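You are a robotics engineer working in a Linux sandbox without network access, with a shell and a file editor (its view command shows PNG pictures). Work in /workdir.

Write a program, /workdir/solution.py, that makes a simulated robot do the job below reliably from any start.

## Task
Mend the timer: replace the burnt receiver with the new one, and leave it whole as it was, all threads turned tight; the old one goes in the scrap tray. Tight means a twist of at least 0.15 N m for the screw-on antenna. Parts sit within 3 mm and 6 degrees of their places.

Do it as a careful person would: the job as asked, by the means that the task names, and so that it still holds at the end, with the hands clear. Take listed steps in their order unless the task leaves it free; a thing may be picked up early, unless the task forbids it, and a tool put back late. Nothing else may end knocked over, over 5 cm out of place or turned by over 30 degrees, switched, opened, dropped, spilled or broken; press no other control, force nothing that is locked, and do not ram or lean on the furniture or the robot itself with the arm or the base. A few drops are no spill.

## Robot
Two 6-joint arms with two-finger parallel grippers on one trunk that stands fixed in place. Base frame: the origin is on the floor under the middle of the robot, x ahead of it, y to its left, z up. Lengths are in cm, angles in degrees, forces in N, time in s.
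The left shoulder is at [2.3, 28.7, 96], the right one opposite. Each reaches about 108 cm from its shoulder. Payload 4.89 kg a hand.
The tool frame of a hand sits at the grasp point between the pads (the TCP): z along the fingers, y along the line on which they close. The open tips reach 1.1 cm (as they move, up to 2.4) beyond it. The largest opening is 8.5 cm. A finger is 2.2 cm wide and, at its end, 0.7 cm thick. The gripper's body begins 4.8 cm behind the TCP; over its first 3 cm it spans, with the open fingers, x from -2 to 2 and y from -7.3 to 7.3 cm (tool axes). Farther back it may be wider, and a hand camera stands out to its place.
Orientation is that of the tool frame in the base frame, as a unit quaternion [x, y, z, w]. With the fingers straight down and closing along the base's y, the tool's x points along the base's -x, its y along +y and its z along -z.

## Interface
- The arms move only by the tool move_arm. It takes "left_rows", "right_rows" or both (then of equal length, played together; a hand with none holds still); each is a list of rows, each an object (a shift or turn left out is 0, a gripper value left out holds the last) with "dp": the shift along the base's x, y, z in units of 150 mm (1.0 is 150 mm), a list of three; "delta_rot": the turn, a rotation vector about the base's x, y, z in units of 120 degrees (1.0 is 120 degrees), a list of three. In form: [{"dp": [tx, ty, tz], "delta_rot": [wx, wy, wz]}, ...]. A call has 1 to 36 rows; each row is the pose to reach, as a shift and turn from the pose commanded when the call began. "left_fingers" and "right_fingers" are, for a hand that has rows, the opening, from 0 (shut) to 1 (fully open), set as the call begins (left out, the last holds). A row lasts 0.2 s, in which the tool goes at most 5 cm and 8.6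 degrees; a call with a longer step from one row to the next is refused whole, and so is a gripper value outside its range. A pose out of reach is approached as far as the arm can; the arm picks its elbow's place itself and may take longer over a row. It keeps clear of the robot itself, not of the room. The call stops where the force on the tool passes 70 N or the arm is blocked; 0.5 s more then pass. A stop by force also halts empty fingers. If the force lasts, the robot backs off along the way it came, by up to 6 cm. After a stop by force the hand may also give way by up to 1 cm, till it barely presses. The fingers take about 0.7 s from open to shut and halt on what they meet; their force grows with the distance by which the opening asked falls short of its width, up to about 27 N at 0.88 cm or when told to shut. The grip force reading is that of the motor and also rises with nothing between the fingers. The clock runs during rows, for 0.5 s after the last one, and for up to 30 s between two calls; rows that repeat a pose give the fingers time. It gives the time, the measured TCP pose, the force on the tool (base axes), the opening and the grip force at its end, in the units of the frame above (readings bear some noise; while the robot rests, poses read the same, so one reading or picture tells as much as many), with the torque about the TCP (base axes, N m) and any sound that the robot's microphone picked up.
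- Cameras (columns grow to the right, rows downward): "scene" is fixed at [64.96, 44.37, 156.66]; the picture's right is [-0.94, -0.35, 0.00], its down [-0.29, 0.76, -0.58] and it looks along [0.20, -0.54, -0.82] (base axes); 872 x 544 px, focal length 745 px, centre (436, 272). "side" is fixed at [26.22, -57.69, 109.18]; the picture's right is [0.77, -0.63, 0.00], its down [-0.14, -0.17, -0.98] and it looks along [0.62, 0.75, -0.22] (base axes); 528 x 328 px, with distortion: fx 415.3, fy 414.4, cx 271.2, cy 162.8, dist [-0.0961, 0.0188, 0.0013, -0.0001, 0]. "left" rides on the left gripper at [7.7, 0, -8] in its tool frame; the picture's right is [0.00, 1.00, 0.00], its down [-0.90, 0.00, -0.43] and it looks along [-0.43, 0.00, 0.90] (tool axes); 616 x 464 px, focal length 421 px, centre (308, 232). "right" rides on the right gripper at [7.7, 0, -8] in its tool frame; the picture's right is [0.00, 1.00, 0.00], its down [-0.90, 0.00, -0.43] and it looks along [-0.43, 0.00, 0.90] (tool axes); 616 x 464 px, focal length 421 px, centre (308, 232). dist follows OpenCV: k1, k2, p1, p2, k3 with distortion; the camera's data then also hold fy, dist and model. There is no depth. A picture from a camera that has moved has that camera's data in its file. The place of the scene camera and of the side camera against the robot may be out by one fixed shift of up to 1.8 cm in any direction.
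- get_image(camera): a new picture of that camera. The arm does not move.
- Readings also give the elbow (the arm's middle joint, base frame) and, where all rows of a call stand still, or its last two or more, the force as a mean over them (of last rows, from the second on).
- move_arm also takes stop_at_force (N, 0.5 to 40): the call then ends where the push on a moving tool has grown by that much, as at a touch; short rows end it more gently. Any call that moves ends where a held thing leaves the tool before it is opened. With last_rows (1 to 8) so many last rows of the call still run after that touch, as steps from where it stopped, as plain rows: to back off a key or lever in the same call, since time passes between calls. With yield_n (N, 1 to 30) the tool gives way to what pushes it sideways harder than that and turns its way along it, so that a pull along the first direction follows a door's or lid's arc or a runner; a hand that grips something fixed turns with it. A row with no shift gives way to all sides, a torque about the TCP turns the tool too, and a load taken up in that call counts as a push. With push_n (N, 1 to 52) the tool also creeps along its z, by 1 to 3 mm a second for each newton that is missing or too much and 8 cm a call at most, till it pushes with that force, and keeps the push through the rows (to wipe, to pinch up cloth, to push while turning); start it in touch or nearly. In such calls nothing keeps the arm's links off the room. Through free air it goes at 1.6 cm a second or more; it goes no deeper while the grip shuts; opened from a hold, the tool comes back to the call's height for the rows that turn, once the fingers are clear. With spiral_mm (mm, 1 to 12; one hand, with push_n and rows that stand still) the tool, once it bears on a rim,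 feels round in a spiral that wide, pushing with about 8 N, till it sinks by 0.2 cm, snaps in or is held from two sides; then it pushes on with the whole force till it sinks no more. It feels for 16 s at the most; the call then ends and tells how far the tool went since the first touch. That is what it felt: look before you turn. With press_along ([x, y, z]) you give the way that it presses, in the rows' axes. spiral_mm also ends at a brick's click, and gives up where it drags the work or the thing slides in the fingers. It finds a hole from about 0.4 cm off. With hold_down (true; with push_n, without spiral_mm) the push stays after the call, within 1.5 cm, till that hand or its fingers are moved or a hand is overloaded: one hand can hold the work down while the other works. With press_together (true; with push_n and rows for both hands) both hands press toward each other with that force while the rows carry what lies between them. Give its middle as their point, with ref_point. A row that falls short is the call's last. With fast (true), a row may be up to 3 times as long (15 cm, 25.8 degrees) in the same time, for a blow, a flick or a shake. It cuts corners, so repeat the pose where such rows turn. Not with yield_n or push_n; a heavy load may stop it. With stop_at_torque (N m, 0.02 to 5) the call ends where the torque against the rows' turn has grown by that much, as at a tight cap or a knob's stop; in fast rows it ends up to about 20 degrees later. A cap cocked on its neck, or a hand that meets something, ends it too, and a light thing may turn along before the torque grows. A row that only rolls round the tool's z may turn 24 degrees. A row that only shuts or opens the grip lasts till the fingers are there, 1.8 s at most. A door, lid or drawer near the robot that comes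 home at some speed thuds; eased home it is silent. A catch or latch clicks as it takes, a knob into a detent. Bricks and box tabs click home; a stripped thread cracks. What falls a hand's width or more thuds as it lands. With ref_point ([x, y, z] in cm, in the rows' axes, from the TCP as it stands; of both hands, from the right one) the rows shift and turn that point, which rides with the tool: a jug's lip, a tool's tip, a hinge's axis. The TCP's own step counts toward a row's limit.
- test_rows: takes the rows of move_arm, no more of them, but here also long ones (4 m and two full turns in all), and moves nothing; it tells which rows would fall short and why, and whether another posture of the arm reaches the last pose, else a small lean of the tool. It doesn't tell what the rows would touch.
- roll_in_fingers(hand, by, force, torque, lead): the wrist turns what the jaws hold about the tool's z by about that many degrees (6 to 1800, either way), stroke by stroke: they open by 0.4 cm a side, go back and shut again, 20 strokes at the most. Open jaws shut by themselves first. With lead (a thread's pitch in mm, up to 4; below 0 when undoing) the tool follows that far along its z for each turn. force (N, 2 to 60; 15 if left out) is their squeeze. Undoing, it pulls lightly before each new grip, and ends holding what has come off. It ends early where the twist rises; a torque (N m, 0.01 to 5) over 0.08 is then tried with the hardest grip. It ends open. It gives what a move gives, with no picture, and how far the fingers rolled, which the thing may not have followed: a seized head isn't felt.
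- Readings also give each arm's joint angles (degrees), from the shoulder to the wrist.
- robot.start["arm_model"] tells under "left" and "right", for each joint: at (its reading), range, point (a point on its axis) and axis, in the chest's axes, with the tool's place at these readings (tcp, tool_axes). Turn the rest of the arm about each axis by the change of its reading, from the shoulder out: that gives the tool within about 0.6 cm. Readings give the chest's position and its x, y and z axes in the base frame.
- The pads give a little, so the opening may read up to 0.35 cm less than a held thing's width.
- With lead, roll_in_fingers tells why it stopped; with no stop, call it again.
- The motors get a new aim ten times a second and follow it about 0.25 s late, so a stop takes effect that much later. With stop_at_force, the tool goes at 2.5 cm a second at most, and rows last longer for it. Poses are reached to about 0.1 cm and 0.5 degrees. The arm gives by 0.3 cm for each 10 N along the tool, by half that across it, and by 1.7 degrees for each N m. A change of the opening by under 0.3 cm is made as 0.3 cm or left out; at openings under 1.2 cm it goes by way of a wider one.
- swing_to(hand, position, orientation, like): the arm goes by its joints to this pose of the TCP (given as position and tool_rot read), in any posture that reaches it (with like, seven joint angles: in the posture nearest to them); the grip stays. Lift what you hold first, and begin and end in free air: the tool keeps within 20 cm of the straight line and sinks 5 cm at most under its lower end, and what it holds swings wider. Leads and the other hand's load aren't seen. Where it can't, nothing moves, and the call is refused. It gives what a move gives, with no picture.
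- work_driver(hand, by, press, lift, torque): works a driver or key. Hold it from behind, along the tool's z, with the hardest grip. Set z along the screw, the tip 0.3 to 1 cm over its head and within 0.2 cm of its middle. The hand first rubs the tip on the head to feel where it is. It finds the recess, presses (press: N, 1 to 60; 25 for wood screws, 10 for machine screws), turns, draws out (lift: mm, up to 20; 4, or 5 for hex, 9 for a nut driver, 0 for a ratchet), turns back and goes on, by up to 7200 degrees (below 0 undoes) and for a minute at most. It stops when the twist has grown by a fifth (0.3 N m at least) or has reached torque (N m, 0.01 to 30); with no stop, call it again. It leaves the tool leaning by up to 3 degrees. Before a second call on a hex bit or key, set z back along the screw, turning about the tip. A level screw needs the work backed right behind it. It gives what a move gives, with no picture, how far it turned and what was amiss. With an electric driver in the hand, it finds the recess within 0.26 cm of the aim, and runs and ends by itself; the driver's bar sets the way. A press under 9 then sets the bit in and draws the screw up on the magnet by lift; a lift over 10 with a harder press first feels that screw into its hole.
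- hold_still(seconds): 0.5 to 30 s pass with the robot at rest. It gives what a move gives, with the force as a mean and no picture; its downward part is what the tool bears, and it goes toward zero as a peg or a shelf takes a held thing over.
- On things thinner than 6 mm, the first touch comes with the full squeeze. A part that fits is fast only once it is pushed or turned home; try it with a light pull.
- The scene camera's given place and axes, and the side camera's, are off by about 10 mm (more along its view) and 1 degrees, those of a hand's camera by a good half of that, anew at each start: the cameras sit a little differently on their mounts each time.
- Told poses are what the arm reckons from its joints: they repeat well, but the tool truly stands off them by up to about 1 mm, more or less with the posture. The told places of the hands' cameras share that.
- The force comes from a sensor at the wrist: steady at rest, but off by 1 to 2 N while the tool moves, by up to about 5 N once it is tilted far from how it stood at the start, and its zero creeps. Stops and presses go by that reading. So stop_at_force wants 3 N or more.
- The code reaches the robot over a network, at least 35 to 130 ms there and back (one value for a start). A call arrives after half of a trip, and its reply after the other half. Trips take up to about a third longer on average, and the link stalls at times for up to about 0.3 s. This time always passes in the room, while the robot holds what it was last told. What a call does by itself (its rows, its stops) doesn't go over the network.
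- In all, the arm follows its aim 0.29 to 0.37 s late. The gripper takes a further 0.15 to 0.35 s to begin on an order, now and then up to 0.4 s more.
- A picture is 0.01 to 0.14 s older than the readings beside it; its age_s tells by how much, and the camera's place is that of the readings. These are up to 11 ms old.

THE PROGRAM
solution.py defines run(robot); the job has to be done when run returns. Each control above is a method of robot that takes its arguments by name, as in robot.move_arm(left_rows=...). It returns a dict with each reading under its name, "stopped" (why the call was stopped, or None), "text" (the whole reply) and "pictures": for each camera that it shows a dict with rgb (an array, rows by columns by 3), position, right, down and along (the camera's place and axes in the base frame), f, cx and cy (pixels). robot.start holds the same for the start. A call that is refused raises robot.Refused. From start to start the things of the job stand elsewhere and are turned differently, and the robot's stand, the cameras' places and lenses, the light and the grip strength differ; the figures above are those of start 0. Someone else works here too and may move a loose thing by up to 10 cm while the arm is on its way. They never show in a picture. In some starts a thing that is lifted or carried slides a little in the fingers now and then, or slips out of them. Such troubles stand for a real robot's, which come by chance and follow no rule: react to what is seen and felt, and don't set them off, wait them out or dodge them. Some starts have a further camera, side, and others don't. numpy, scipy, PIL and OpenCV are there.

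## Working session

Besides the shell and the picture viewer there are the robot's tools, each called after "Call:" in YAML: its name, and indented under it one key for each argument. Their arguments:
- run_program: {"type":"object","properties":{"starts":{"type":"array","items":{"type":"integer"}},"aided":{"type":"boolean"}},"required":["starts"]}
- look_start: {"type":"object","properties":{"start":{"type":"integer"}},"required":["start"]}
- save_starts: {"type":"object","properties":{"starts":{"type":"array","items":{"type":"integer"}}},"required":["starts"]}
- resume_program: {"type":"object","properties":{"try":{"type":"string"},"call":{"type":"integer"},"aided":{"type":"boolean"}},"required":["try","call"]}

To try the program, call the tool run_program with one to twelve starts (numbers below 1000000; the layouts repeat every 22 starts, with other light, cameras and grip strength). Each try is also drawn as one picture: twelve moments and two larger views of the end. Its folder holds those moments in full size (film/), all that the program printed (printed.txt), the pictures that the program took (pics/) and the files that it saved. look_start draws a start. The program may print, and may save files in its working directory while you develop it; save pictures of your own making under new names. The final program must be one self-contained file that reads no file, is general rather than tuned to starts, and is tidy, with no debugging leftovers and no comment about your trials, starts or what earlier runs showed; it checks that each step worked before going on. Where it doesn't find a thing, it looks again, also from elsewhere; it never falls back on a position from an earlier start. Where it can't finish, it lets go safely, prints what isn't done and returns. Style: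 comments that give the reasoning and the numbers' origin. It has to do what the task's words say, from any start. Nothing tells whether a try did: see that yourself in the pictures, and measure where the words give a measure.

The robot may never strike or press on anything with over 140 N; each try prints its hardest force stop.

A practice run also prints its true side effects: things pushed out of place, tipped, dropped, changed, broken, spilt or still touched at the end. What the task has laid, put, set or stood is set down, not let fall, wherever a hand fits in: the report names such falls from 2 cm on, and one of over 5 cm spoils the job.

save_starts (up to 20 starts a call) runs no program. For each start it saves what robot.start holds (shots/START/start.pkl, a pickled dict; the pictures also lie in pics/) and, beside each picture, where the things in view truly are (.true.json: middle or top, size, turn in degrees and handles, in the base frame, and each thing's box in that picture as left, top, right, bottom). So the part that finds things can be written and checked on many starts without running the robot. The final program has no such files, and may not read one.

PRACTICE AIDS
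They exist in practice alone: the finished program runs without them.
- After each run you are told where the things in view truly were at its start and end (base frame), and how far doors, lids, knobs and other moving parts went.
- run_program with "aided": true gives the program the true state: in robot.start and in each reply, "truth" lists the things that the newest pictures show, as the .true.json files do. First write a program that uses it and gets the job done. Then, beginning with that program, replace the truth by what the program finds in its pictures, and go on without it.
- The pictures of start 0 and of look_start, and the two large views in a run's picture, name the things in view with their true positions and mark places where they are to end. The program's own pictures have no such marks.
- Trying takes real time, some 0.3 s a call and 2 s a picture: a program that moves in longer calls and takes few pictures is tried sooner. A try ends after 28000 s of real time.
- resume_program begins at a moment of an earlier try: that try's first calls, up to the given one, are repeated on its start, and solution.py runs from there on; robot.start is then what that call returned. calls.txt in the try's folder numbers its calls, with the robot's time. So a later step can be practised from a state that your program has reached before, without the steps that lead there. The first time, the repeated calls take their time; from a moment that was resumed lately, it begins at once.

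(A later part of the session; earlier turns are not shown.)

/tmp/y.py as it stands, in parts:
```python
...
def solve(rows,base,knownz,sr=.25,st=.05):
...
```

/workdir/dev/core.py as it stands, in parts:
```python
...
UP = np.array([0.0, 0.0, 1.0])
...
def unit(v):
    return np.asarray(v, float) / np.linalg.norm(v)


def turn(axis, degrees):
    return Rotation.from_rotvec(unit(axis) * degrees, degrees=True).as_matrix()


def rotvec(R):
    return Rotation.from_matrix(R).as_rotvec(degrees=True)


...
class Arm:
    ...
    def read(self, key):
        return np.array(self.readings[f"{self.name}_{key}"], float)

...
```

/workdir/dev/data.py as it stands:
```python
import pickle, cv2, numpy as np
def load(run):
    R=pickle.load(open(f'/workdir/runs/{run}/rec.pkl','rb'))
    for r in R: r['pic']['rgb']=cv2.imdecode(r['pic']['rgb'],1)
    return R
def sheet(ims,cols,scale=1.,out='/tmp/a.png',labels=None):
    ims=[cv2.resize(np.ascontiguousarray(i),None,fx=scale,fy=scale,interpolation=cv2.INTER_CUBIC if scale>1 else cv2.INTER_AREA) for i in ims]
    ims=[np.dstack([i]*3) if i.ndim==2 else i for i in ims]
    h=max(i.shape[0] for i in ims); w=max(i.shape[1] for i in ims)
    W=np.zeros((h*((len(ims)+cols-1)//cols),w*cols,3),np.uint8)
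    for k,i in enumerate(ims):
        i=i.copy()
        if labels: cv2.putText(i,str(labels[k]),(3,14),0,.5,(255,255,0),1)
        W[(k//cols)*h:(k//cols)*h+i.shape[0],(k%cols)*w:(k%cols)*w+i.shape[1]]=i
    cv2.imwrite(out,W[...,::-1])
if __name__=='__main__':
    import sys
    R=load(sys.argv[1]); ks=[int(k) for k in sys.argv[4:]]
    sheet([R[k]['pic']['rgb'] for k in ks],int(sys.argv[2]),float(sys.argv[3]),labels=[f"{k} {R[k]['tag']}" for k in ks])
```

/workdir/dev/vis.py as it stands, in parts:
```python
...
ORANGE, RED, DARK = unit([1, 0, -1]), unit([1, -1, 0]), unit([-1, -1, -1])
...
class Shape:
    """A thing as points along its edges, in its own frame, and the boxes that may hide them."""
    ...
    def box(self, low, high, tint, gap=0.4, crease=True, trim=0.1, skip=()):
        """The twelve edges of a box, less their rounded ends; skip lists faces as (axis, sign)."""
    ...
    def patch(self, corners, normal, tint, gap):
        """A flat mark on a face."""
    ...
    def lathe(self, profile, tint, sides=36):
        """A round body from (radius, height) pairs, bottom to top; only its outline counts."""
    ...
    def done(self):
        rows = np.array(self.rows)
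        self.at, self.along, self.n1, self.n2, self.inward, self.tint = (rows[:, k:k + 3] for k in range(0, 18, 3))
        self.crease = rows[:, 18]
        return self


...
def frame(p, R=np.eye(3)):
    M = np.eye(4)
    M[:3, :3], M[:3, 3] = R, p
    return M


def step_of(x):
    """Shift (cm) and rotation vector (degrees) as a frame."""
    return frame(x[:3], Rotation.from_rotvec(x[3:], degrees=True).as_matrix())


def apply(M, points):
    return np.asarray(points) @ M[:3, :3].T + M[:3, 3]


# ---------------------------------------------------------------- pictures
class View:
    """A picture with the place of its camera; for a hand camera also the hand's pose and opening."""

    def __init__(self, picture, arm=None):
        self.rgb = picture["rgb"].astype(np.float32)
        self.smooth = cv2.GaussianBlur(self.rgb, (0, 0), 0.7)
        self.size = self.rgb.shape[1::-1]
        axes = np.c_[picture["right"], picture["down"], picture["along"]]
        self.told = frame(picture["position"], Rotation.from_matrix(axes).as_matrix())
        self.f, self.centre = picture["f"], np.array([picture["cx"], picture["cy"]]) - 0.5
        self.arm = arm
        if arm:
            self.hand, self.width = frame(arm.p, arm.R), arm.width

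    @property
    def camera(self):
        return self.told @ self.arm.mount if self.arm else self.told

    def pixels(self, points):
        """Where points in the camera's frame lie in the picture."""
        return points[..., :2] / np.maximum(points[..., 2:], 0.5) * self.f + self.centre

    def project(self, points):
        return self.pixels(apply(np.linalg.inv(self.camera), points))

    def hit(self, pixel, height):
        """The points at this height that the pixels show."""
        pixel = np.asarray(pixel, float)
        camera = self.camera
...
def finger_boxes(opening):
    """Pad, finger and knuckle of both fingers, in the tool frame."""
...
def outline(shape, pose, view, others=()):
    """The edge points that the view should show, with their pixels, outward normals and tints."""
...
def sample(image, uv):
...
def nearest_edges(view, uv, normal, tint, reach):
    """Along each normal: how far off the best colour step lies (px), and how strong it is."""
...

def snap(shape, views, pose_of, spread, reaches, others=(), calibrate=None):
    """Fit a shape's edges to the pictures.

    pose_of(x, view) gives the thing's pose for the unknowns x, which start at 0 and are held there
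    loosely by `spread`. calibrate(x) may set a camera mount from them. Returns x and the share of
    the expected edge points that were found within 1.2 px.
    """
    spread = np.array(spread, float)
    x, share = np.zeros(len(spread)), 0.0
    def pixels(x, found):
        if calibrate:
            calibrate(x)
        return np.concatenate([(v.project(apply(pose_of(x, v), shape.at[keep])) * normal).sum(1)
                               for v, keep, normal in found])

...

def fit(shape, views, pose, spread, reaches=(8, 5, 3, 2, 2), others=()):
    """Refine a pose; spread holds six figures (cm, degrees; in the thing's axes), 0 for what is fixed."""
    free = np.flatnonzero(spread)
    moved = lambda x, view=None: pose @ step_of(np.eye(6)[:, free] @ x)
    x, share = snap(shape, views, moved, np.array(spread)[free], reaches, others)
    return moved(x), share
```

View /tmp/a.png

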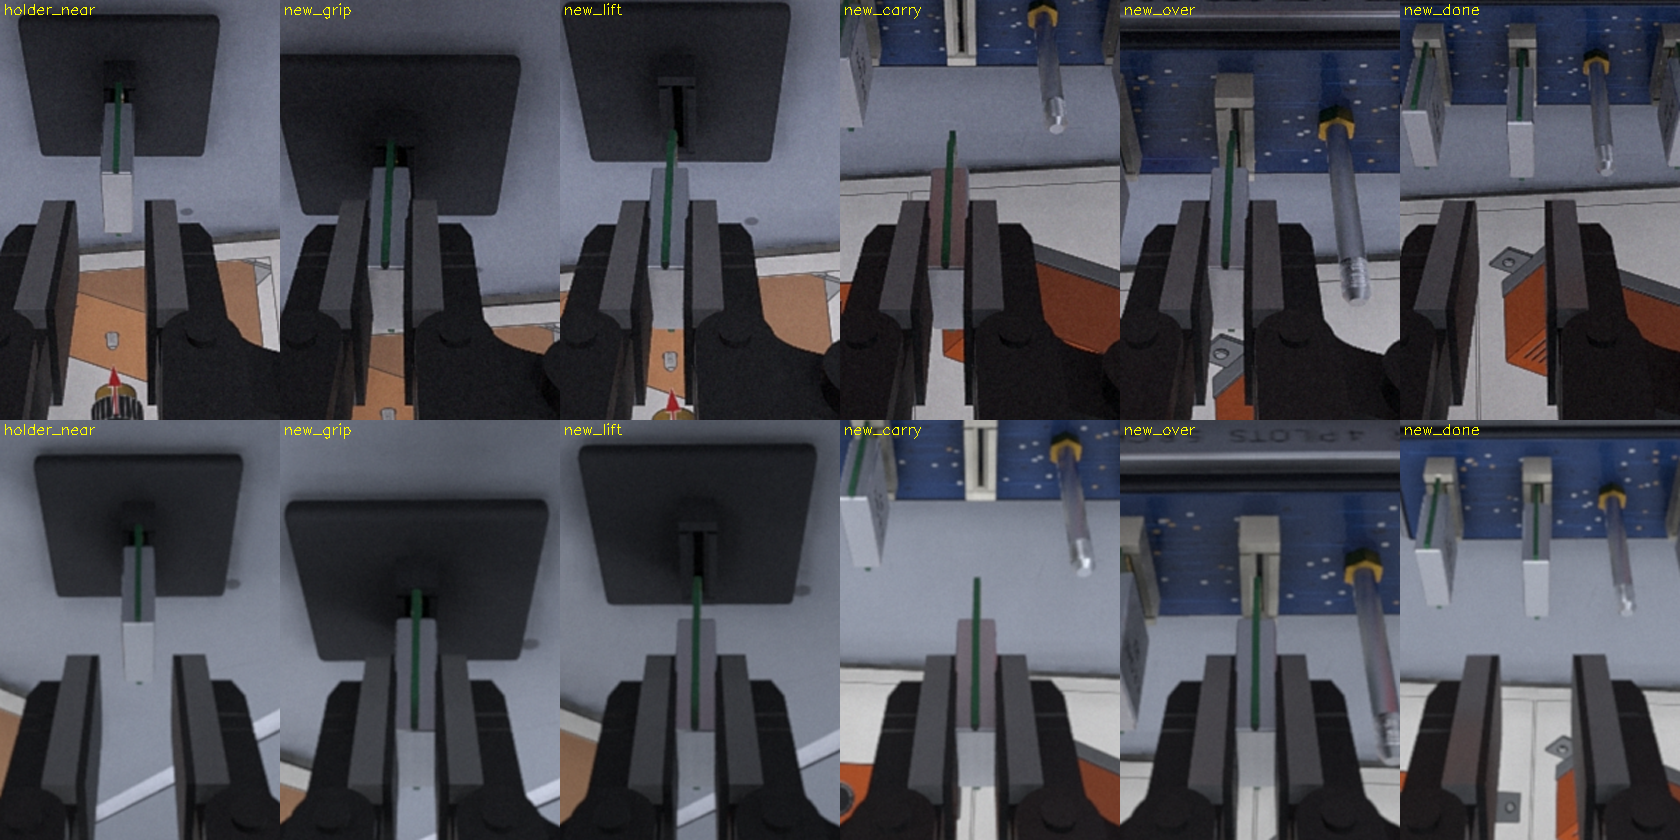

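```bash
cd /workdir; python3 - <<'E'
import pickle,glob,numpy as np
for s in range(22):
    d=pickle.load(open(f'shots/{s}/start.pkl','rb'))
    print(s,{k:(v['rgb'].shape[1],round(v['f']),'D' if 'dist' in v else '') for k,v in d['pictures'].items()})
E
python3 - <<'E'
import re
s=open('/workdir/dev/vis.py').read()
a=s.index('class View:'); b=s.index('    def pixels(self, points):')
s=s[:a]+'''class View:
    """A picture with the place of its camera; for a hand camera also the hand's pose and opening."""

    def __init__(self, picture, arm=None):
        rgb, self.f = picture["rgb"], picture["f"]
        self.centre = np.array([picture["cx"], picture["cy"]]) - 0.5
        if "dist" in picture:
            lens = lambda fy: np.array([[self.f, 0, self.centre[0]], [0, fy, self.centre[1]], [0, 0, 1]])
            rgb = cv2.undistort(rgb, lens(picture["fy"]), np.array(picture["dist"], float), None, lens(self.f))
        self.rgb = rgb.astype(np.float32)
        self.smooth = cv2.GaussianBlur(self.rgb, (0, 0), 0.7)
        self.size = rgb.shape[1::-1]
        self.arm, self.told = arm, camera_frame(picture)
        if arm:
            self.hand, self.width = arm.pose, arm.width

    @property
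    def camera(self):
        return self.hand @ self.arm.mount if self.arm else self.told

'''+s[b:]
s=s.replace('''# ---------------------------------------------------------------- pictures
''','''# ---------------------------------------------------------------- pictures
def camera_frame(picture):
    axes = np.c_[picture["right"], picture["down"], picture["along"]]
    return frame(picture["position"], Rotation.from_matrix(axes).as_matrix())


''')
a=s.index('def snap(')
s=s[:a]+'''def fit(shape, views, pose, spread, reaches=(8, 5, 3, 2, 2), others=()):
    """Pull a shape's edges onto the pictures' edges, which are sought within `reaches` px in turn.

    spread tells how far the given pose may be off (cm, degrees; along and about the thing's axes),
    0 for what is fixed. Returns the pose and the share of the expected edge points found.
    """
    free = np.flatnonzero(spread)
    spread = np.array(spread, float)[free]
    moved = lambda x: pose @ step_of(np.eye(6)[:, free] @ x)
    x, share = np.zeros(len(free)), 0.0

    def across(x, found):
        return np.concatenate([(v.project(apply(moved(x), shape.at[keep])) * normal).sum(1) for v, keep, normal in found])

    for reach in reaches:
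        found, goal, weight = [], [], []
        for view in views:
            keep, uv, normal, tint = outline(shape, moved(x), view, others)
            if len(keep):
                offset, strength = nearest_edges(view, uv, normal, tint, reach)
                found.append((view, keep, normal))
                goal.append((uv * normal).sum(1) + offset)
                weight.append(np.clip((strength - 2) / 8, 0, 1))   # steps under 2 grey levels are grain
        if sum(map(len, goal)) < 12:
            return moved(x), 0.0
        goal, weight = np.concatenate(goal), np.concatenate(weight)
        now = across(x, found)
        J = np.array([(across(x + d, found) - now) / 0.01 for d in np.eye(len(x)) * 0.01]).T
        dx = np.zeros(len(x))
        for scale in (reach, reach / 2, reach / 3, reach / 4, reach / 4):
            # Neighbouring edge points err together, so each counts as good to about 2 px only.
            w = weight / (1 + ((goal - now - J @ dx) / scale) ** 2) ** 2 / 4
            dx = np.linalg.solve(J.T * w @ J + np.diag(spread ** -2), J.T * w @ (goal - now) - x / spread ** 2)
        x = x + dx
        share = np.mean(np.minimum(weight * 2, 1) * (np.abs(goal - across(x, found)) < 1.2))
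    return moved(x), share


def slide(shape, view, pose, reach, nearer=(0,), blur=6):
    """Move a pose across the picture by up to `reach` px, and along the view, to where its outline fits best."""
    camera = view.camera
    grid = np.arange(-reach, reach + 1, blur / 2)
    shifts = np.stack(np.meshgrid(grid, grid), -1).reshape(-1, 2)
    best, best_score = pose, -np.inf
    for by in nearer:
        tried = frame(unit(camera[:3, 3] - pose[:3, 3]) * by) @ pose
        keep, uv, normal, tint = outline(shape, tried, view)
        if len(keep) < 12:
            continue
        at, out = uv[:, None] + shifts, normal[:, None] * blur
        step = ((sample(view.smooth, at - out) - sample(view.smooth, at + out)) * tint[:, None]).sum(2)
        score = cv2.GaussianBlur(np.clip(step / 40, -0.3, 1).mean(0).reshape(len(grid), -1), (0, 0), 1.5)
        if score.max() > best_score:
            depth = apply(np.linalg.inv(camera), tried[:3, 3])[2]
            best, best_score = frame(camera[:3, :2] @ shifts[score.argmax()] * depth / view.f) @ tried, score.max()
    return best
'''
open('/workdir/dev/vis.py','w').write(s)
open('/workdir/dev/parts.py','w').write('''

# ---------------------------------------------------------------- the parts
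# Sizes are in cm. Each frame sits in the middle of the part's underside, z up.
def cover_shape(vents):
    """x across, y along; seven vents at either end of the top."""
    shape = Shape().box((-2.8, -7.9, 0), (2.8, 7.9, 5.2), ORANGE, gap=0.6, trim=0.3, crease=False)
    for y in np.outer([-1, 1], 3.4 + 0.6 * np.arange(7)).ravel() if vents else ():
        shape.patch([(-1.6, y - 0.085, 5.2), (1.6, y - 0.085, 5.2), (1.6, y + 0.085, 5.2), (-1.6, y + 0.085, 5.2)],
                    UP, -ORANGE, 0.8)
    return shape.done()


COVER_BOX, COVER = cover_shape(False), cover_shape(True)


def sight_cover(view, guess, reach=60):
    """The cover's pose from one picture. The vents repeat, so its outline has to fit first."""
    pose = slide(COVER_BOX, view, guess, reach, nearer=(0, -1.2, 1.2, -2.4, 2.4))
    pose, _ = fit(COVER_BOX, [view], pose, [0.5, 0.5, 1, 2, 2, 4], (14, 10, 7, 5, 3))
    return fit(COVER, [view], pose, [0.5, 0.5, 1, 4, 4, 4], (3, 3, 2, 2, 2))


def calibrate(arm, sightings, seat):
    """Find where the hand's camera truly sits, and where the seated cover is for this arm.

    Each sighting is a hand pose and the cover's pose in the camera's frame. The cover is level and
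    stays put, so only the right mount makes all of them agree. Returns the seat and the misfit (cm).
    """
    def poses(x):
        return arm.told_mount @ step_of(x[:6]), seat @ step_of(np.r_[x[6:9], 0, 0, x[9]])

    def misfits(x):
        mount, cover = poses(x)
        off = [np.linalg.inv(cover) @ hand @ mount @ seen for hand, seen in sightings]
        # A sighting is good to 0.04 cm and 0.25 degrees; the told mount to 0.8 cm and 0.6 degrees.
        return np.concatenate([np.r_[apply(M, UP * 5.2) / 0.04 - UP * 5.2 / 0.04, rotvec(M[:3, :3]) / 0.25] for M in off]
                              + [x[:3] / 0.8, x[3:6] / 0.6])

    solution = least_squares(misfits, np.zeros(10))
    arm.mount, seat = poses(solution.x)
    return seat, 0.04 * np.abs(solution.fun[:-6].reshape(-1, 6)[:, :3]).max()
''')
E
cat > dev/t.py <<'E'
import sys; sys.path.insert(0,'/workdir/dev')
from data import *
np.set_printoptions(precision=3,suppress=True,linewidth=160)
import os,time
def srcs(*n):
    for f in n: exec(open('/workdir/dev/'+f).read(),globals())
srcs('core.py','vis.py','parts.py')
RUNS=['010_start3','010_start2','010_start7','010_start14','010_start15','010_start1','009_start8','009_start1']
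HALF={'timer cover':2.6,'receiver':1.9,'burnt receiver':1.9,'screw-on antenna':2.05,'card holder':.75,'scrap tray':1.2}
class FA:
    def __init__(s,n): s.name=n; s.mount=None; s.timer=None
def tposes(v,name):
    return [frame(t['centre'],turn(UP,t['yaw']+90))@frame(-UP*HALF[name]) for t in v.truth if t['name']==name and 'centre' in t]
def tpose(v,name,k=0): return tposes(v,name)[k]
def views(run,cal=True,log=False):
    arms={n:FA(n) for n in('left','right')}; out=[]
    for r in load(run):
        A=arms[r['hand']]; A.pose,A.width=frame(r['p'],r['R']),r['w']
        v=View(r['pic'],A if r['cam']!='scene' else None); v.tag=r['tag']; v.truth=r['truth']; v.rec=r; out.append(v)
        if A.mount is None and v.arm: A.mount=A.told_mount=np.linalg.inv(v.hand)@v.told
    if cal:
        for A in arms.values():
            S=[]
            for v in out:
                if v.arm is A and v.tag in('calib','cov_above','ant_above'):
                    P0=tpose(v,'timer cover'); P,sh=sight_cover(v,P0)
                    if sh>.7: S.append((v.hand,np.linalg.inv(v.camera)@P))
                    elif log: print('bad',v.tag,sh)
            if len(S)<2: continue
            seat,mis=calibrate(A,S,P0); A.timer=seat@frame(-UP*1.4); A.err=np.linalg.inv(P0)@seat
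            if log: print(run,A.name,len(S),A.err[:3,3],rotvec(A.err[:3,:3])[2].round(2),round(mis,3))
    return out
def draw(v,items,box=None,z=3,others=(),extra=None):
    im=(255*(np.clip(v.rgb,0,255)/255)**.7).astype(np.uint8); pts=np.concatenate([outline(s,p,v,others)[1] for s,p in items]+([v.project(extra)] if extra is not None else []))
    if box is None: c=(pts.min(0)+pts.max(0))/2; h=int((pts.max(0)-pts.min(0)).max()/2+10); box=(c,h)
    c,h=box; s=z*70/h
    M=np.array([[s,0,s*(h-c[0])],[0,s,s*(h-c[1])]]); im=cv2.warpAffine(im,M,(140*z,140*z),flags=cv2.INTER_CUBIC)
    for p in pts@M[:,:2].T+M[:,2]: cv2.circle(im,tuple((p*16).astype(int)),16,(255,255,0),-1,cv2.LINE_AA,4)
    return im
def rect(v,P,ax,lo,hi,res=.01):
    "rectified picture of a plane: P frame, ax two axis vectors, ranges; with a 1 cm tick grid"
    a=np.arange(lo[0],hi[0],res); b=np.arange(hi[1],lo[1],-res); g=np.stack(np.meshgrid(a,b),-1)
    im=sample(v.rgb,v.project(apply(P,g@np.array(ax,float)))); im=(255*(np.clip(im,0,255)/255)**.7).astype(np.uint8)
    for x in np.arange(np.ceil(lo[0]*2),hi[0]*2)/2:
        for y in np.arange(np.ceil(lo[1]*2),hi[1]*2)/2: cv2.circle(im,(int(round((x-lo[0])/res)),int(round((hi[1]-y)/res))),2 if x%1==0 and y%1==0 else 1,(255,0,0) if x==0 or y==0 else (255,255,0),-1)
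    return im
E
python3 - <<'E'
import sys; sys.path.insert(0,'/workdir/dev')
from t import *
for r in RUNS: views(r,log=True)
E
```

```text
0 {'scene': (872, 745, ''), 'right': (616, 421, ''), 'left': (616, 421, ''), 'side': (528, 415, 'D')}
1 {'scene': (872, 747, ''), 'right': (616, 421, ''), 'left': (616, 421, ''), 'side': (528, 415, 'D')}
2 {'scene': (872, 747, ''), 'right': (616, 421, ''), 'left': (616, 421, ''), 'side': (528, 415, 'D')}
3 {'scene': (872, 747, ''), 'right': (616, 421, ''), 'left': (616, 421, ''), 'side': (528, 415, 'D')}
4 {'scene': (872, 747, ''), 'right': (616, 421, ''), 'left': (616, 421, ''), 'side': (528, 415, 'D')}
5 {'scene': (872, 747, ''), 'right': (616, 421, ''), 'left': (616, 421, ''), 'side': (528, 415, 'D')}
6 {'scene': (872, 738, ''), 'right': (616, 421, ''), 'left': (616, 421, ''), 'side': (528, 415, 'D')}
7 {'scene': (872, 747, ''), 'right': (616, 421, ''), 'left': (616, 421, ''), 'side': (528, 415, 'D')}
8 {'scene': (872, 747, ''), 'right': (616, 421, ''), 'left': (616, 421, ''), 'side': (528, 415, 'D')}
9 {'scene': (872, 747, ''), 'right': (616, 421, ''), 'left': (616, 421, ''), 'side': (528, 415, 'D')}
10 {'scene': (872, 739, ''), 'right': (616, 421, ''), 'left': (616, 421, ''), 'side': (528, 415, 'D')}
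11 {'scene': (872, 747, ''), 'right': (616, 421, ''), 'left': (616, 421, ''), 'side': (528, 415, 'D')}
12 {'scene': (872, 747, ''), 'right': (616, 421, ''), 'left': (616, 421, ''), 'side': (528, 415, 'D')}
13 {'scene': (872, 747, ''), 'right': (616, 421, ''), 'left': (616, 421, ''), 'side': (528, 415, 'D')}
14 {'scene': (872, 747, ''), 'right': (616, 421, ''), 'left': (616, 421, ''), 'side': (528, 415, 'D')}
15 {'scene': (872, 747, ''), 'right': (616, 421, ''), 'left': (616, 421, ''), 'side': (528, 415, 'D')}
16 {'scene': (872, 747, ''), 'right': (616, 421, ''), 'left': (616, 421, ''), 'side': (528, 415, 'D')}
17 {'scene': (872, 747, ''), 'right': (616, 421, ''), 'left': (616, 421, ''), 'side': (528, 415, 'D')}
18 {'scene': (872, 747, ''), 'right': (616, 421, ''), 'left': (616, 421, ''), 'side': (528, 415, 'D')}
19 {'scene': (872, 747, ''), 'right': (616, 421, ''), 'left': (616, 421, ''), 'side': (528, 415, 'D')}
20 {'scene': (872, 604, ''), 'right': (616, 421, ''), 'left': (616, 421, ''), 'side': (528, 415, 'D')}
21 {'scene': (872, 747, ''), 'right': (616, 421, ''), 'left': (616, 421, ''), 'side': (528, 415, 'D')}
010_start3 left 6 [0.026 0.054 0.053] 0.1 0.047
010_start3 right 3 [-0.114  0.106  0.144] -0.02 0.019
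010_start2 left 2 [ 0.066  0.069 -0.394] -0.03 0.022
010_start2 right 6 [-0.     0.008  0.075] -0.16 0.044
010_start7 left 6 [0.034 0.06  0.062] 0.03 0.096
010_start7 right 4 [ 0.019  0.116 -0.078] 0.09 0.053
010_start14 right 6 [ 0.003 -0.095  0.007] 0.36 0.053
010_start15 left 6 [ 0.033 -0.007  0.034] -0.15 0.071
010_start1 left 5 [-0.016 -0.002  0.022] -0.03 0.03
010_start1 right 5 [-0.    -0.023  0.042] 0.03 0.047
009_start8 left 4 [-0.053 -0.016 -0.098] -0.34 0.022
009_start8 right 4 [-0.021 -0.06   0.032] 0.06 0.024
009_start1 left 5 [0.014 0.003 0.063] 0.06 0.047
009_start1 right 4 [ 0.006 -0.014  0.071] 0.16 0.026
```

```bash
cd /workdir; python3 - <<'E'
import sys; sys.path.insert(0,'/workdir/dev')
from t import *
V=views('010_start3'); g=lambda t:[v for v in V if v.tag==t][0]
T=g('open').arm.timer
ims=[]
# card face plane for the card at l=5.8 (its inner face at l=5.4), x across, z up
for tag,l,face in(('new_over',2.6,2.2),('new_over',5.8,5.4),('new_over',5.8,5.8)):
    ims.append(rect(g(tag),T@frame([0,face,0]),[[1,0,0],[0,0,1]],(-2.5,1),(2.5,7)))
v=g('burnt_lift')
for z in (2.2,2.9,3.1): ims.append(rect(g('new_carry') if 0 else v,T@frame([0,-2.6,z]),[[0,1,0],[1,0,0]],(-2,-3),(3,3)))
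sheet(ims,3)
E
```

```text
(no output)
```

View /tmp/a.png

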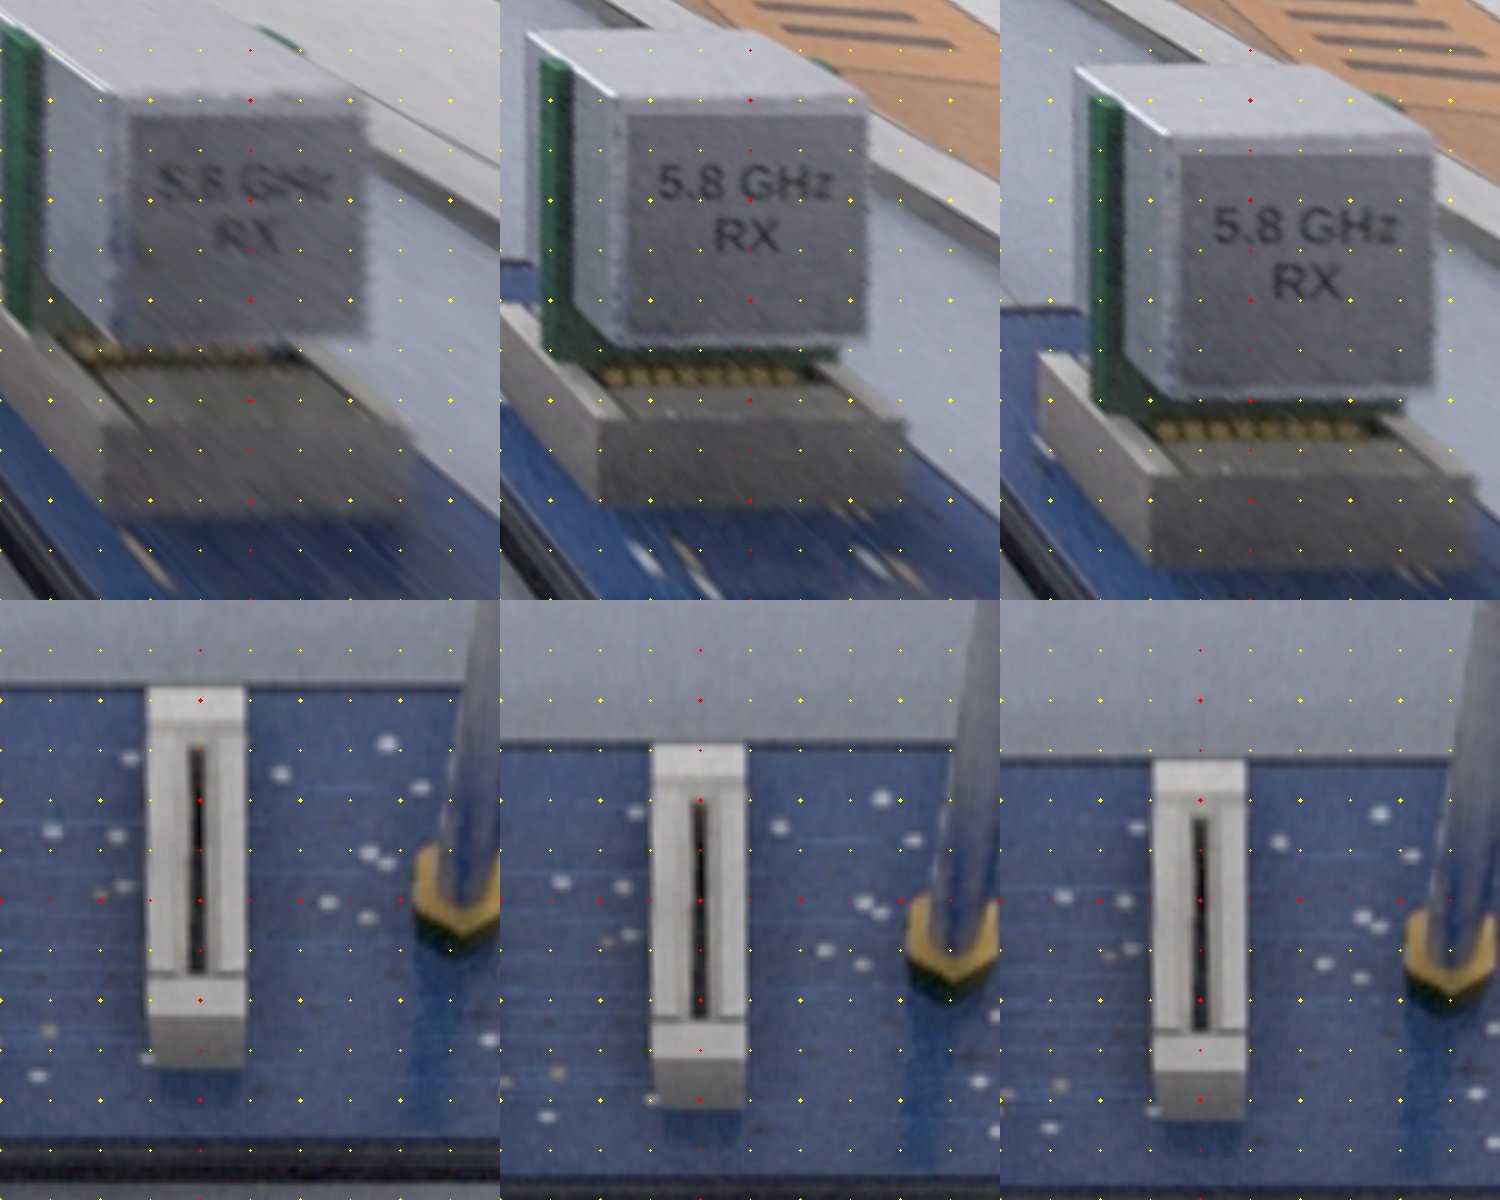

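```bash
cd /workdir; cat >> dev/parts.py <<'E'


GREEN = unit([-1, 2, -1])
CARD = (Shape().box((-1.3, -0.4, 1.4), (1.3, 0.4, 3.8), ANY, gap=0.12, trim=0.06)
        .box((-1.5, -0.08, 0.8), (1.5, 0.08, 3.8), GREEN, gap=0.12, trim=0.02, crease=False)
        .box((-1.1, -0.08, 0), (1.1, 0.08, 0.8), ANY, gap=0.12, trim=0.02, crease=False, skip=[(2, 1)]).done())
SOCKET = Shape().box((-1.58, -0.47, -0.1), (1.58, 0.47, 0.7), unit([1, 1, 0]), gap=0.15, trim=0.05).done()
HOLDER = Shape().box((-2.8, -2.8, 0), (2.8, 2.8, 0.5), DARK, gap=0.3, trim=0.3, crease=False).done()
ANTENNA = Shape().lathe([(1.4, 0.6), (1.4, 1.9), (1.3, 2.0), (1.3, 3.7), (1.1, 4.1)], DARK).done()
STUD = Shape().lathe([(0.3, 0), (0.3, 0.7), (0.2, 0.8)], ANY, 16).done()
E
python3 - <<'E'
import sys; sys.path.insert(0,'/workdir/dev')
from t import *
V=views('010_start3'); g=lambda t,k=0:[v for v in V if v.tag==t][k]
T=g('open').arm.timer; E=g('open').arm.err
ims=[]
tp=lambda v,n,k=0:frame(E[:3,3])@tpose(v,n,k)
for v in (g('calib',1),g('ant_parked'),g('ant2_above')): ims.append(draw(v,[(ANTENNA,tp(v,'screw-on antenna'))]))
v=g('cov2_done'); ims.append(draw(v,[(STUD,T@frame(UP*6.6))]))
v=g('new_over'); ims.append(draw(v,[(STUD,T@frame(UP*6.6))]))
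for v in (g('holder_near'),g('new_lift')): ims.append(draw(v,[(HOLDER,tp(v,'card holder'))]))
v=g('burnt_lift'); ims.append(draw(v,[(SOCKET,T@frame([0,-2.6,2.2]))]))
v=g('new_carry'); c=min(tposes(v,'receiver'),key=lambda P:np.linalg.norm(P[:3,3]-v.hand[:3,3])); ims.append(draw(v,[(CARD,frame(E[:3,3])@c)]))
for t in('holder_near','ant_at','cov_at'):
    v=g(t); s=Shape()
    for a,b in finger_boxes(v.width): s.box(a,b,ANY,gap=.25,trim=0)
    w=v.width; v.width=30; ims.append(draw(v,[(s.done(),v.hand)],box=(np.array([308,300]),310 if w>5 else 160))); print(w)
sheet(ims,4)
E
```

```text
1.48
4.64
8.52
```

View /tmp/a.png

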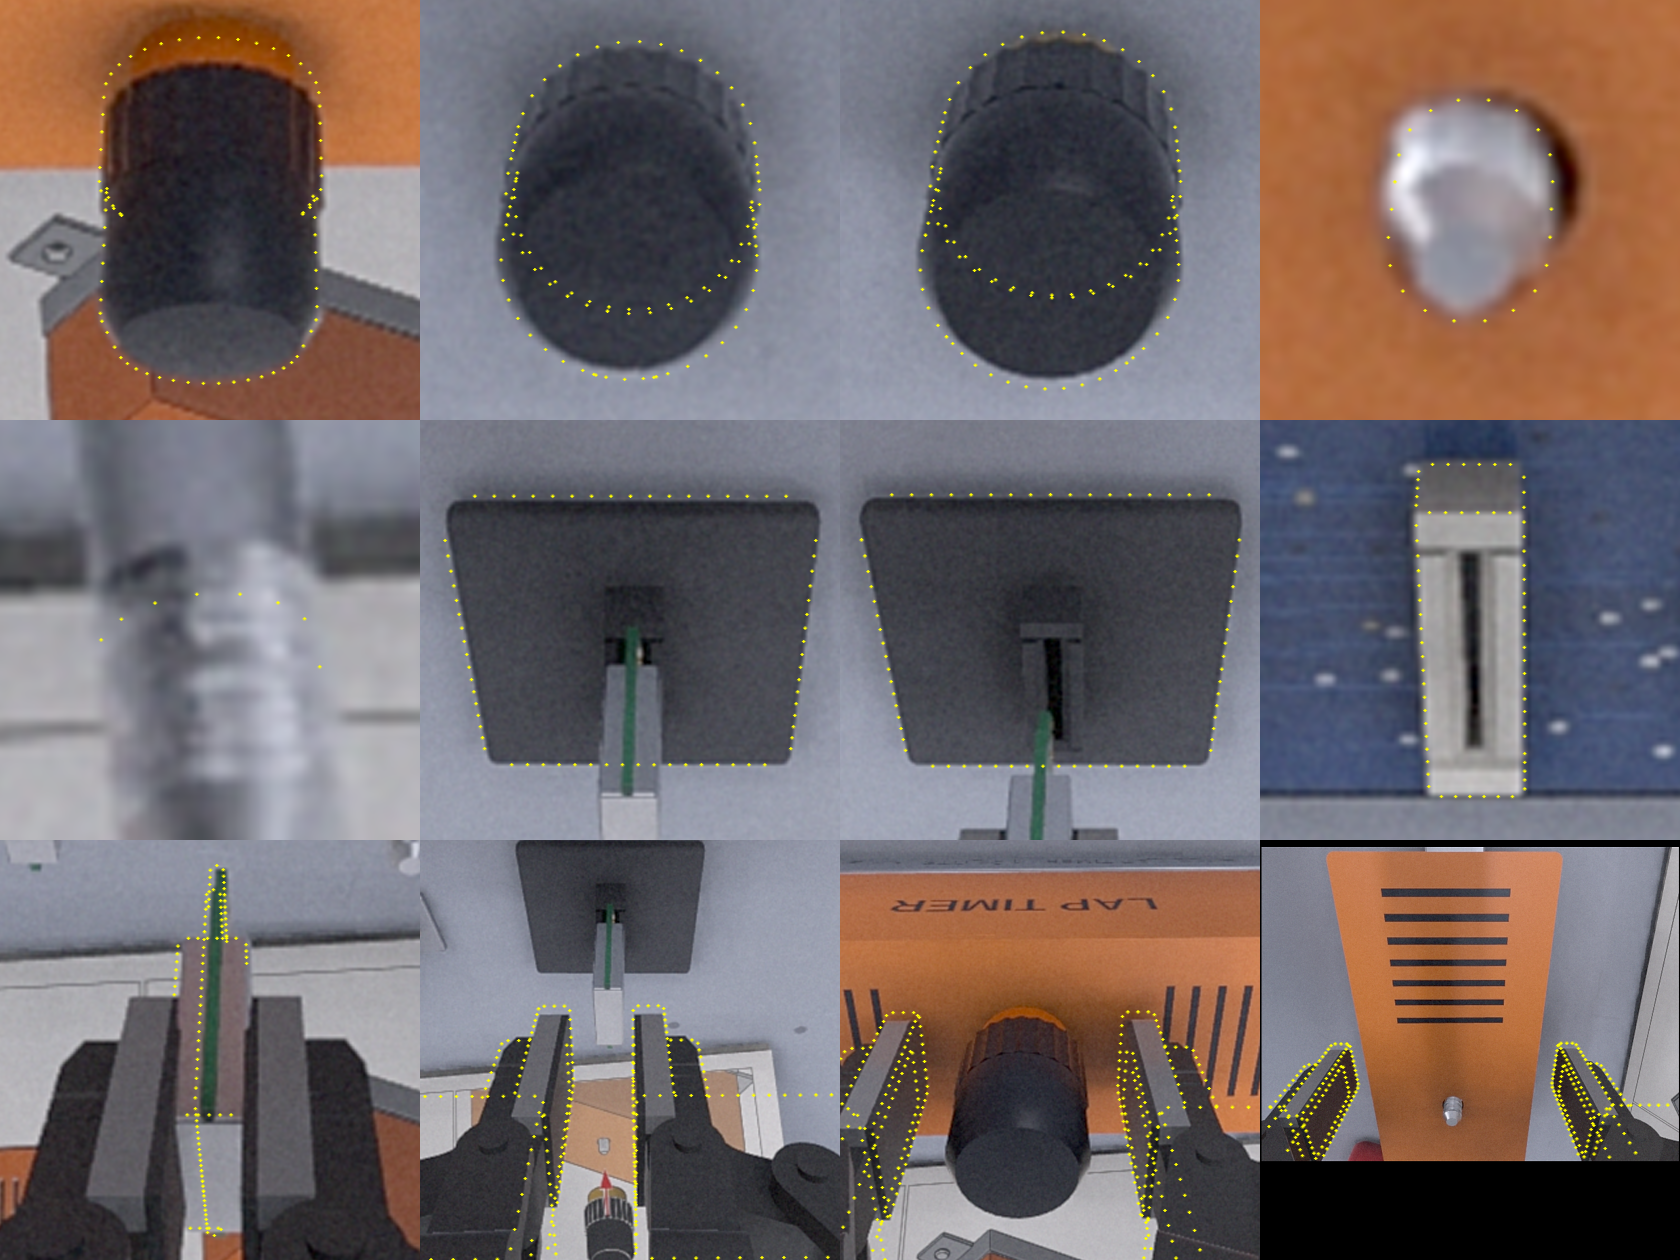

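```bash
cd /workdir; python3 - <<'E'
import sys; sys.path.insert(0,'/workdir/dev')
from t import *
from scipy.optimize import minimize
D=[]
for run in('010_start3','010_start7','010_start14','010_start15'):
    for v in views(run):
        if v.arm and v.arm.timer is not None and v.tag in('calib','ant_parked','ant2_above','ant2_at','ant_at'):
            D.append((v,frame(v.arm.err[:3,3])@tpose(v,'screw-on antenna')))
def prof(x): return Shape().lathe([(x[0],x[1]),(x[0],2.0),(x[2],x[3]),(x[4],4.1)],DARK).done()
x=np.array([1.38,.9,1.3,3.5,1.0])
def resid(x,found):
    s=prof(x); r=[]
    for v,P,keep,n,goal in found: r.append((v.project(apply(P,s.at[keep]))*n).sum(1)-goal)
    return np.concatenate(r)
for it in range(4):
    s=prof(x); found=[]; sh=[]; off=[]
    for v,P in D:
        P2,q=fit(s,[v],P,[.1,.1,0,0,0,0],(4,3,2)); sh.append(q); off.append((P2-P)[:2,3])
        keep,uv,n,t=outline(s,P2,v); o,st=nearest_edges(v,uv,n,t,3); ok=st>10
        found.append((v,P2,keep[ok],n[ok],((uv*n).sum(1)+o)[ok]))
    try: x=least_squares(resid,x,args=(found,),loss='cauchy',f_scale=.5,diff_step=1e-3).x
    except Exception as e: print(e)
    print(x,np.mean(sh),np.min(sh),np.mean(off,0),np.std(off,0))
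E
```

```text
[1.392 0.922 1.314 3.533 1.017] 0.8779374807374105 0.5081365845582322 [0.018 0.005] [0.032 0.028]
index 591 is out of bounds for axis 0 with size 576
[1.392 0.922 1.314 3.533 1.017] 0.913470128021213 0.6153846153846154 [0.011 0.006] [0.034 0.029]
index 591 is out of bounds for axis 0 with size 576
[1.392 0.922 1.314 3.533 1.017] 0.913470128021213 0.6153846153846154 [0.011 0.006] [0.034 0.029]
index 591 is out of bounds for axis 0 with size 576
[1.392 0.922 1.314 3.533 1.017] 0.913470128021213 0.6153846153846154 [0.011 0.006] [0.034 0.029]
```

```bash
cd /workdir; python3 - <<'E'
import sys; sys.path.insert(0,'/workdir/dev')
from t import *
ims=[]
for s,cam in((0,'scene'),(5,'scene'),(14,'scene'),(0,'side')):
    d=pickle.load(open(f'shots/{s}/start.pkl','rb')); v=View(d['pictures'][cam])
    S=Shape()
    for a,b in finger_boxes(8.5): S.box(a,b,ANY,gap=1,trim=0)
    S.box((-2,-7.3,-7.8),(2,7.3,-4.8),ANY,gap=1,trim=0).box((-4.5,-4.5,-24),(4.5,4.5,-11),ANY,gap=1,trim=0).box((4.5,-2.5,-12.5),(10.5,2.5,-7),ANY,gap=.5,trim=0).done()
    im=(255*(v.rgb/255)**.6).astype(np.uint8)
    for h in('left','right'):
        P=frame(d[h+'_position'],Rotation.from_quat(d[h+'_tool_rot']).as_matrix())
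        for p in v.project(apply(P,S.at)): cv2.circle(im,tuple(p.astype(int)),1,(255,255,0),-1)
    ims.append(im)
sheet(ims,2,.9)
E
```

```text
(no output)
```

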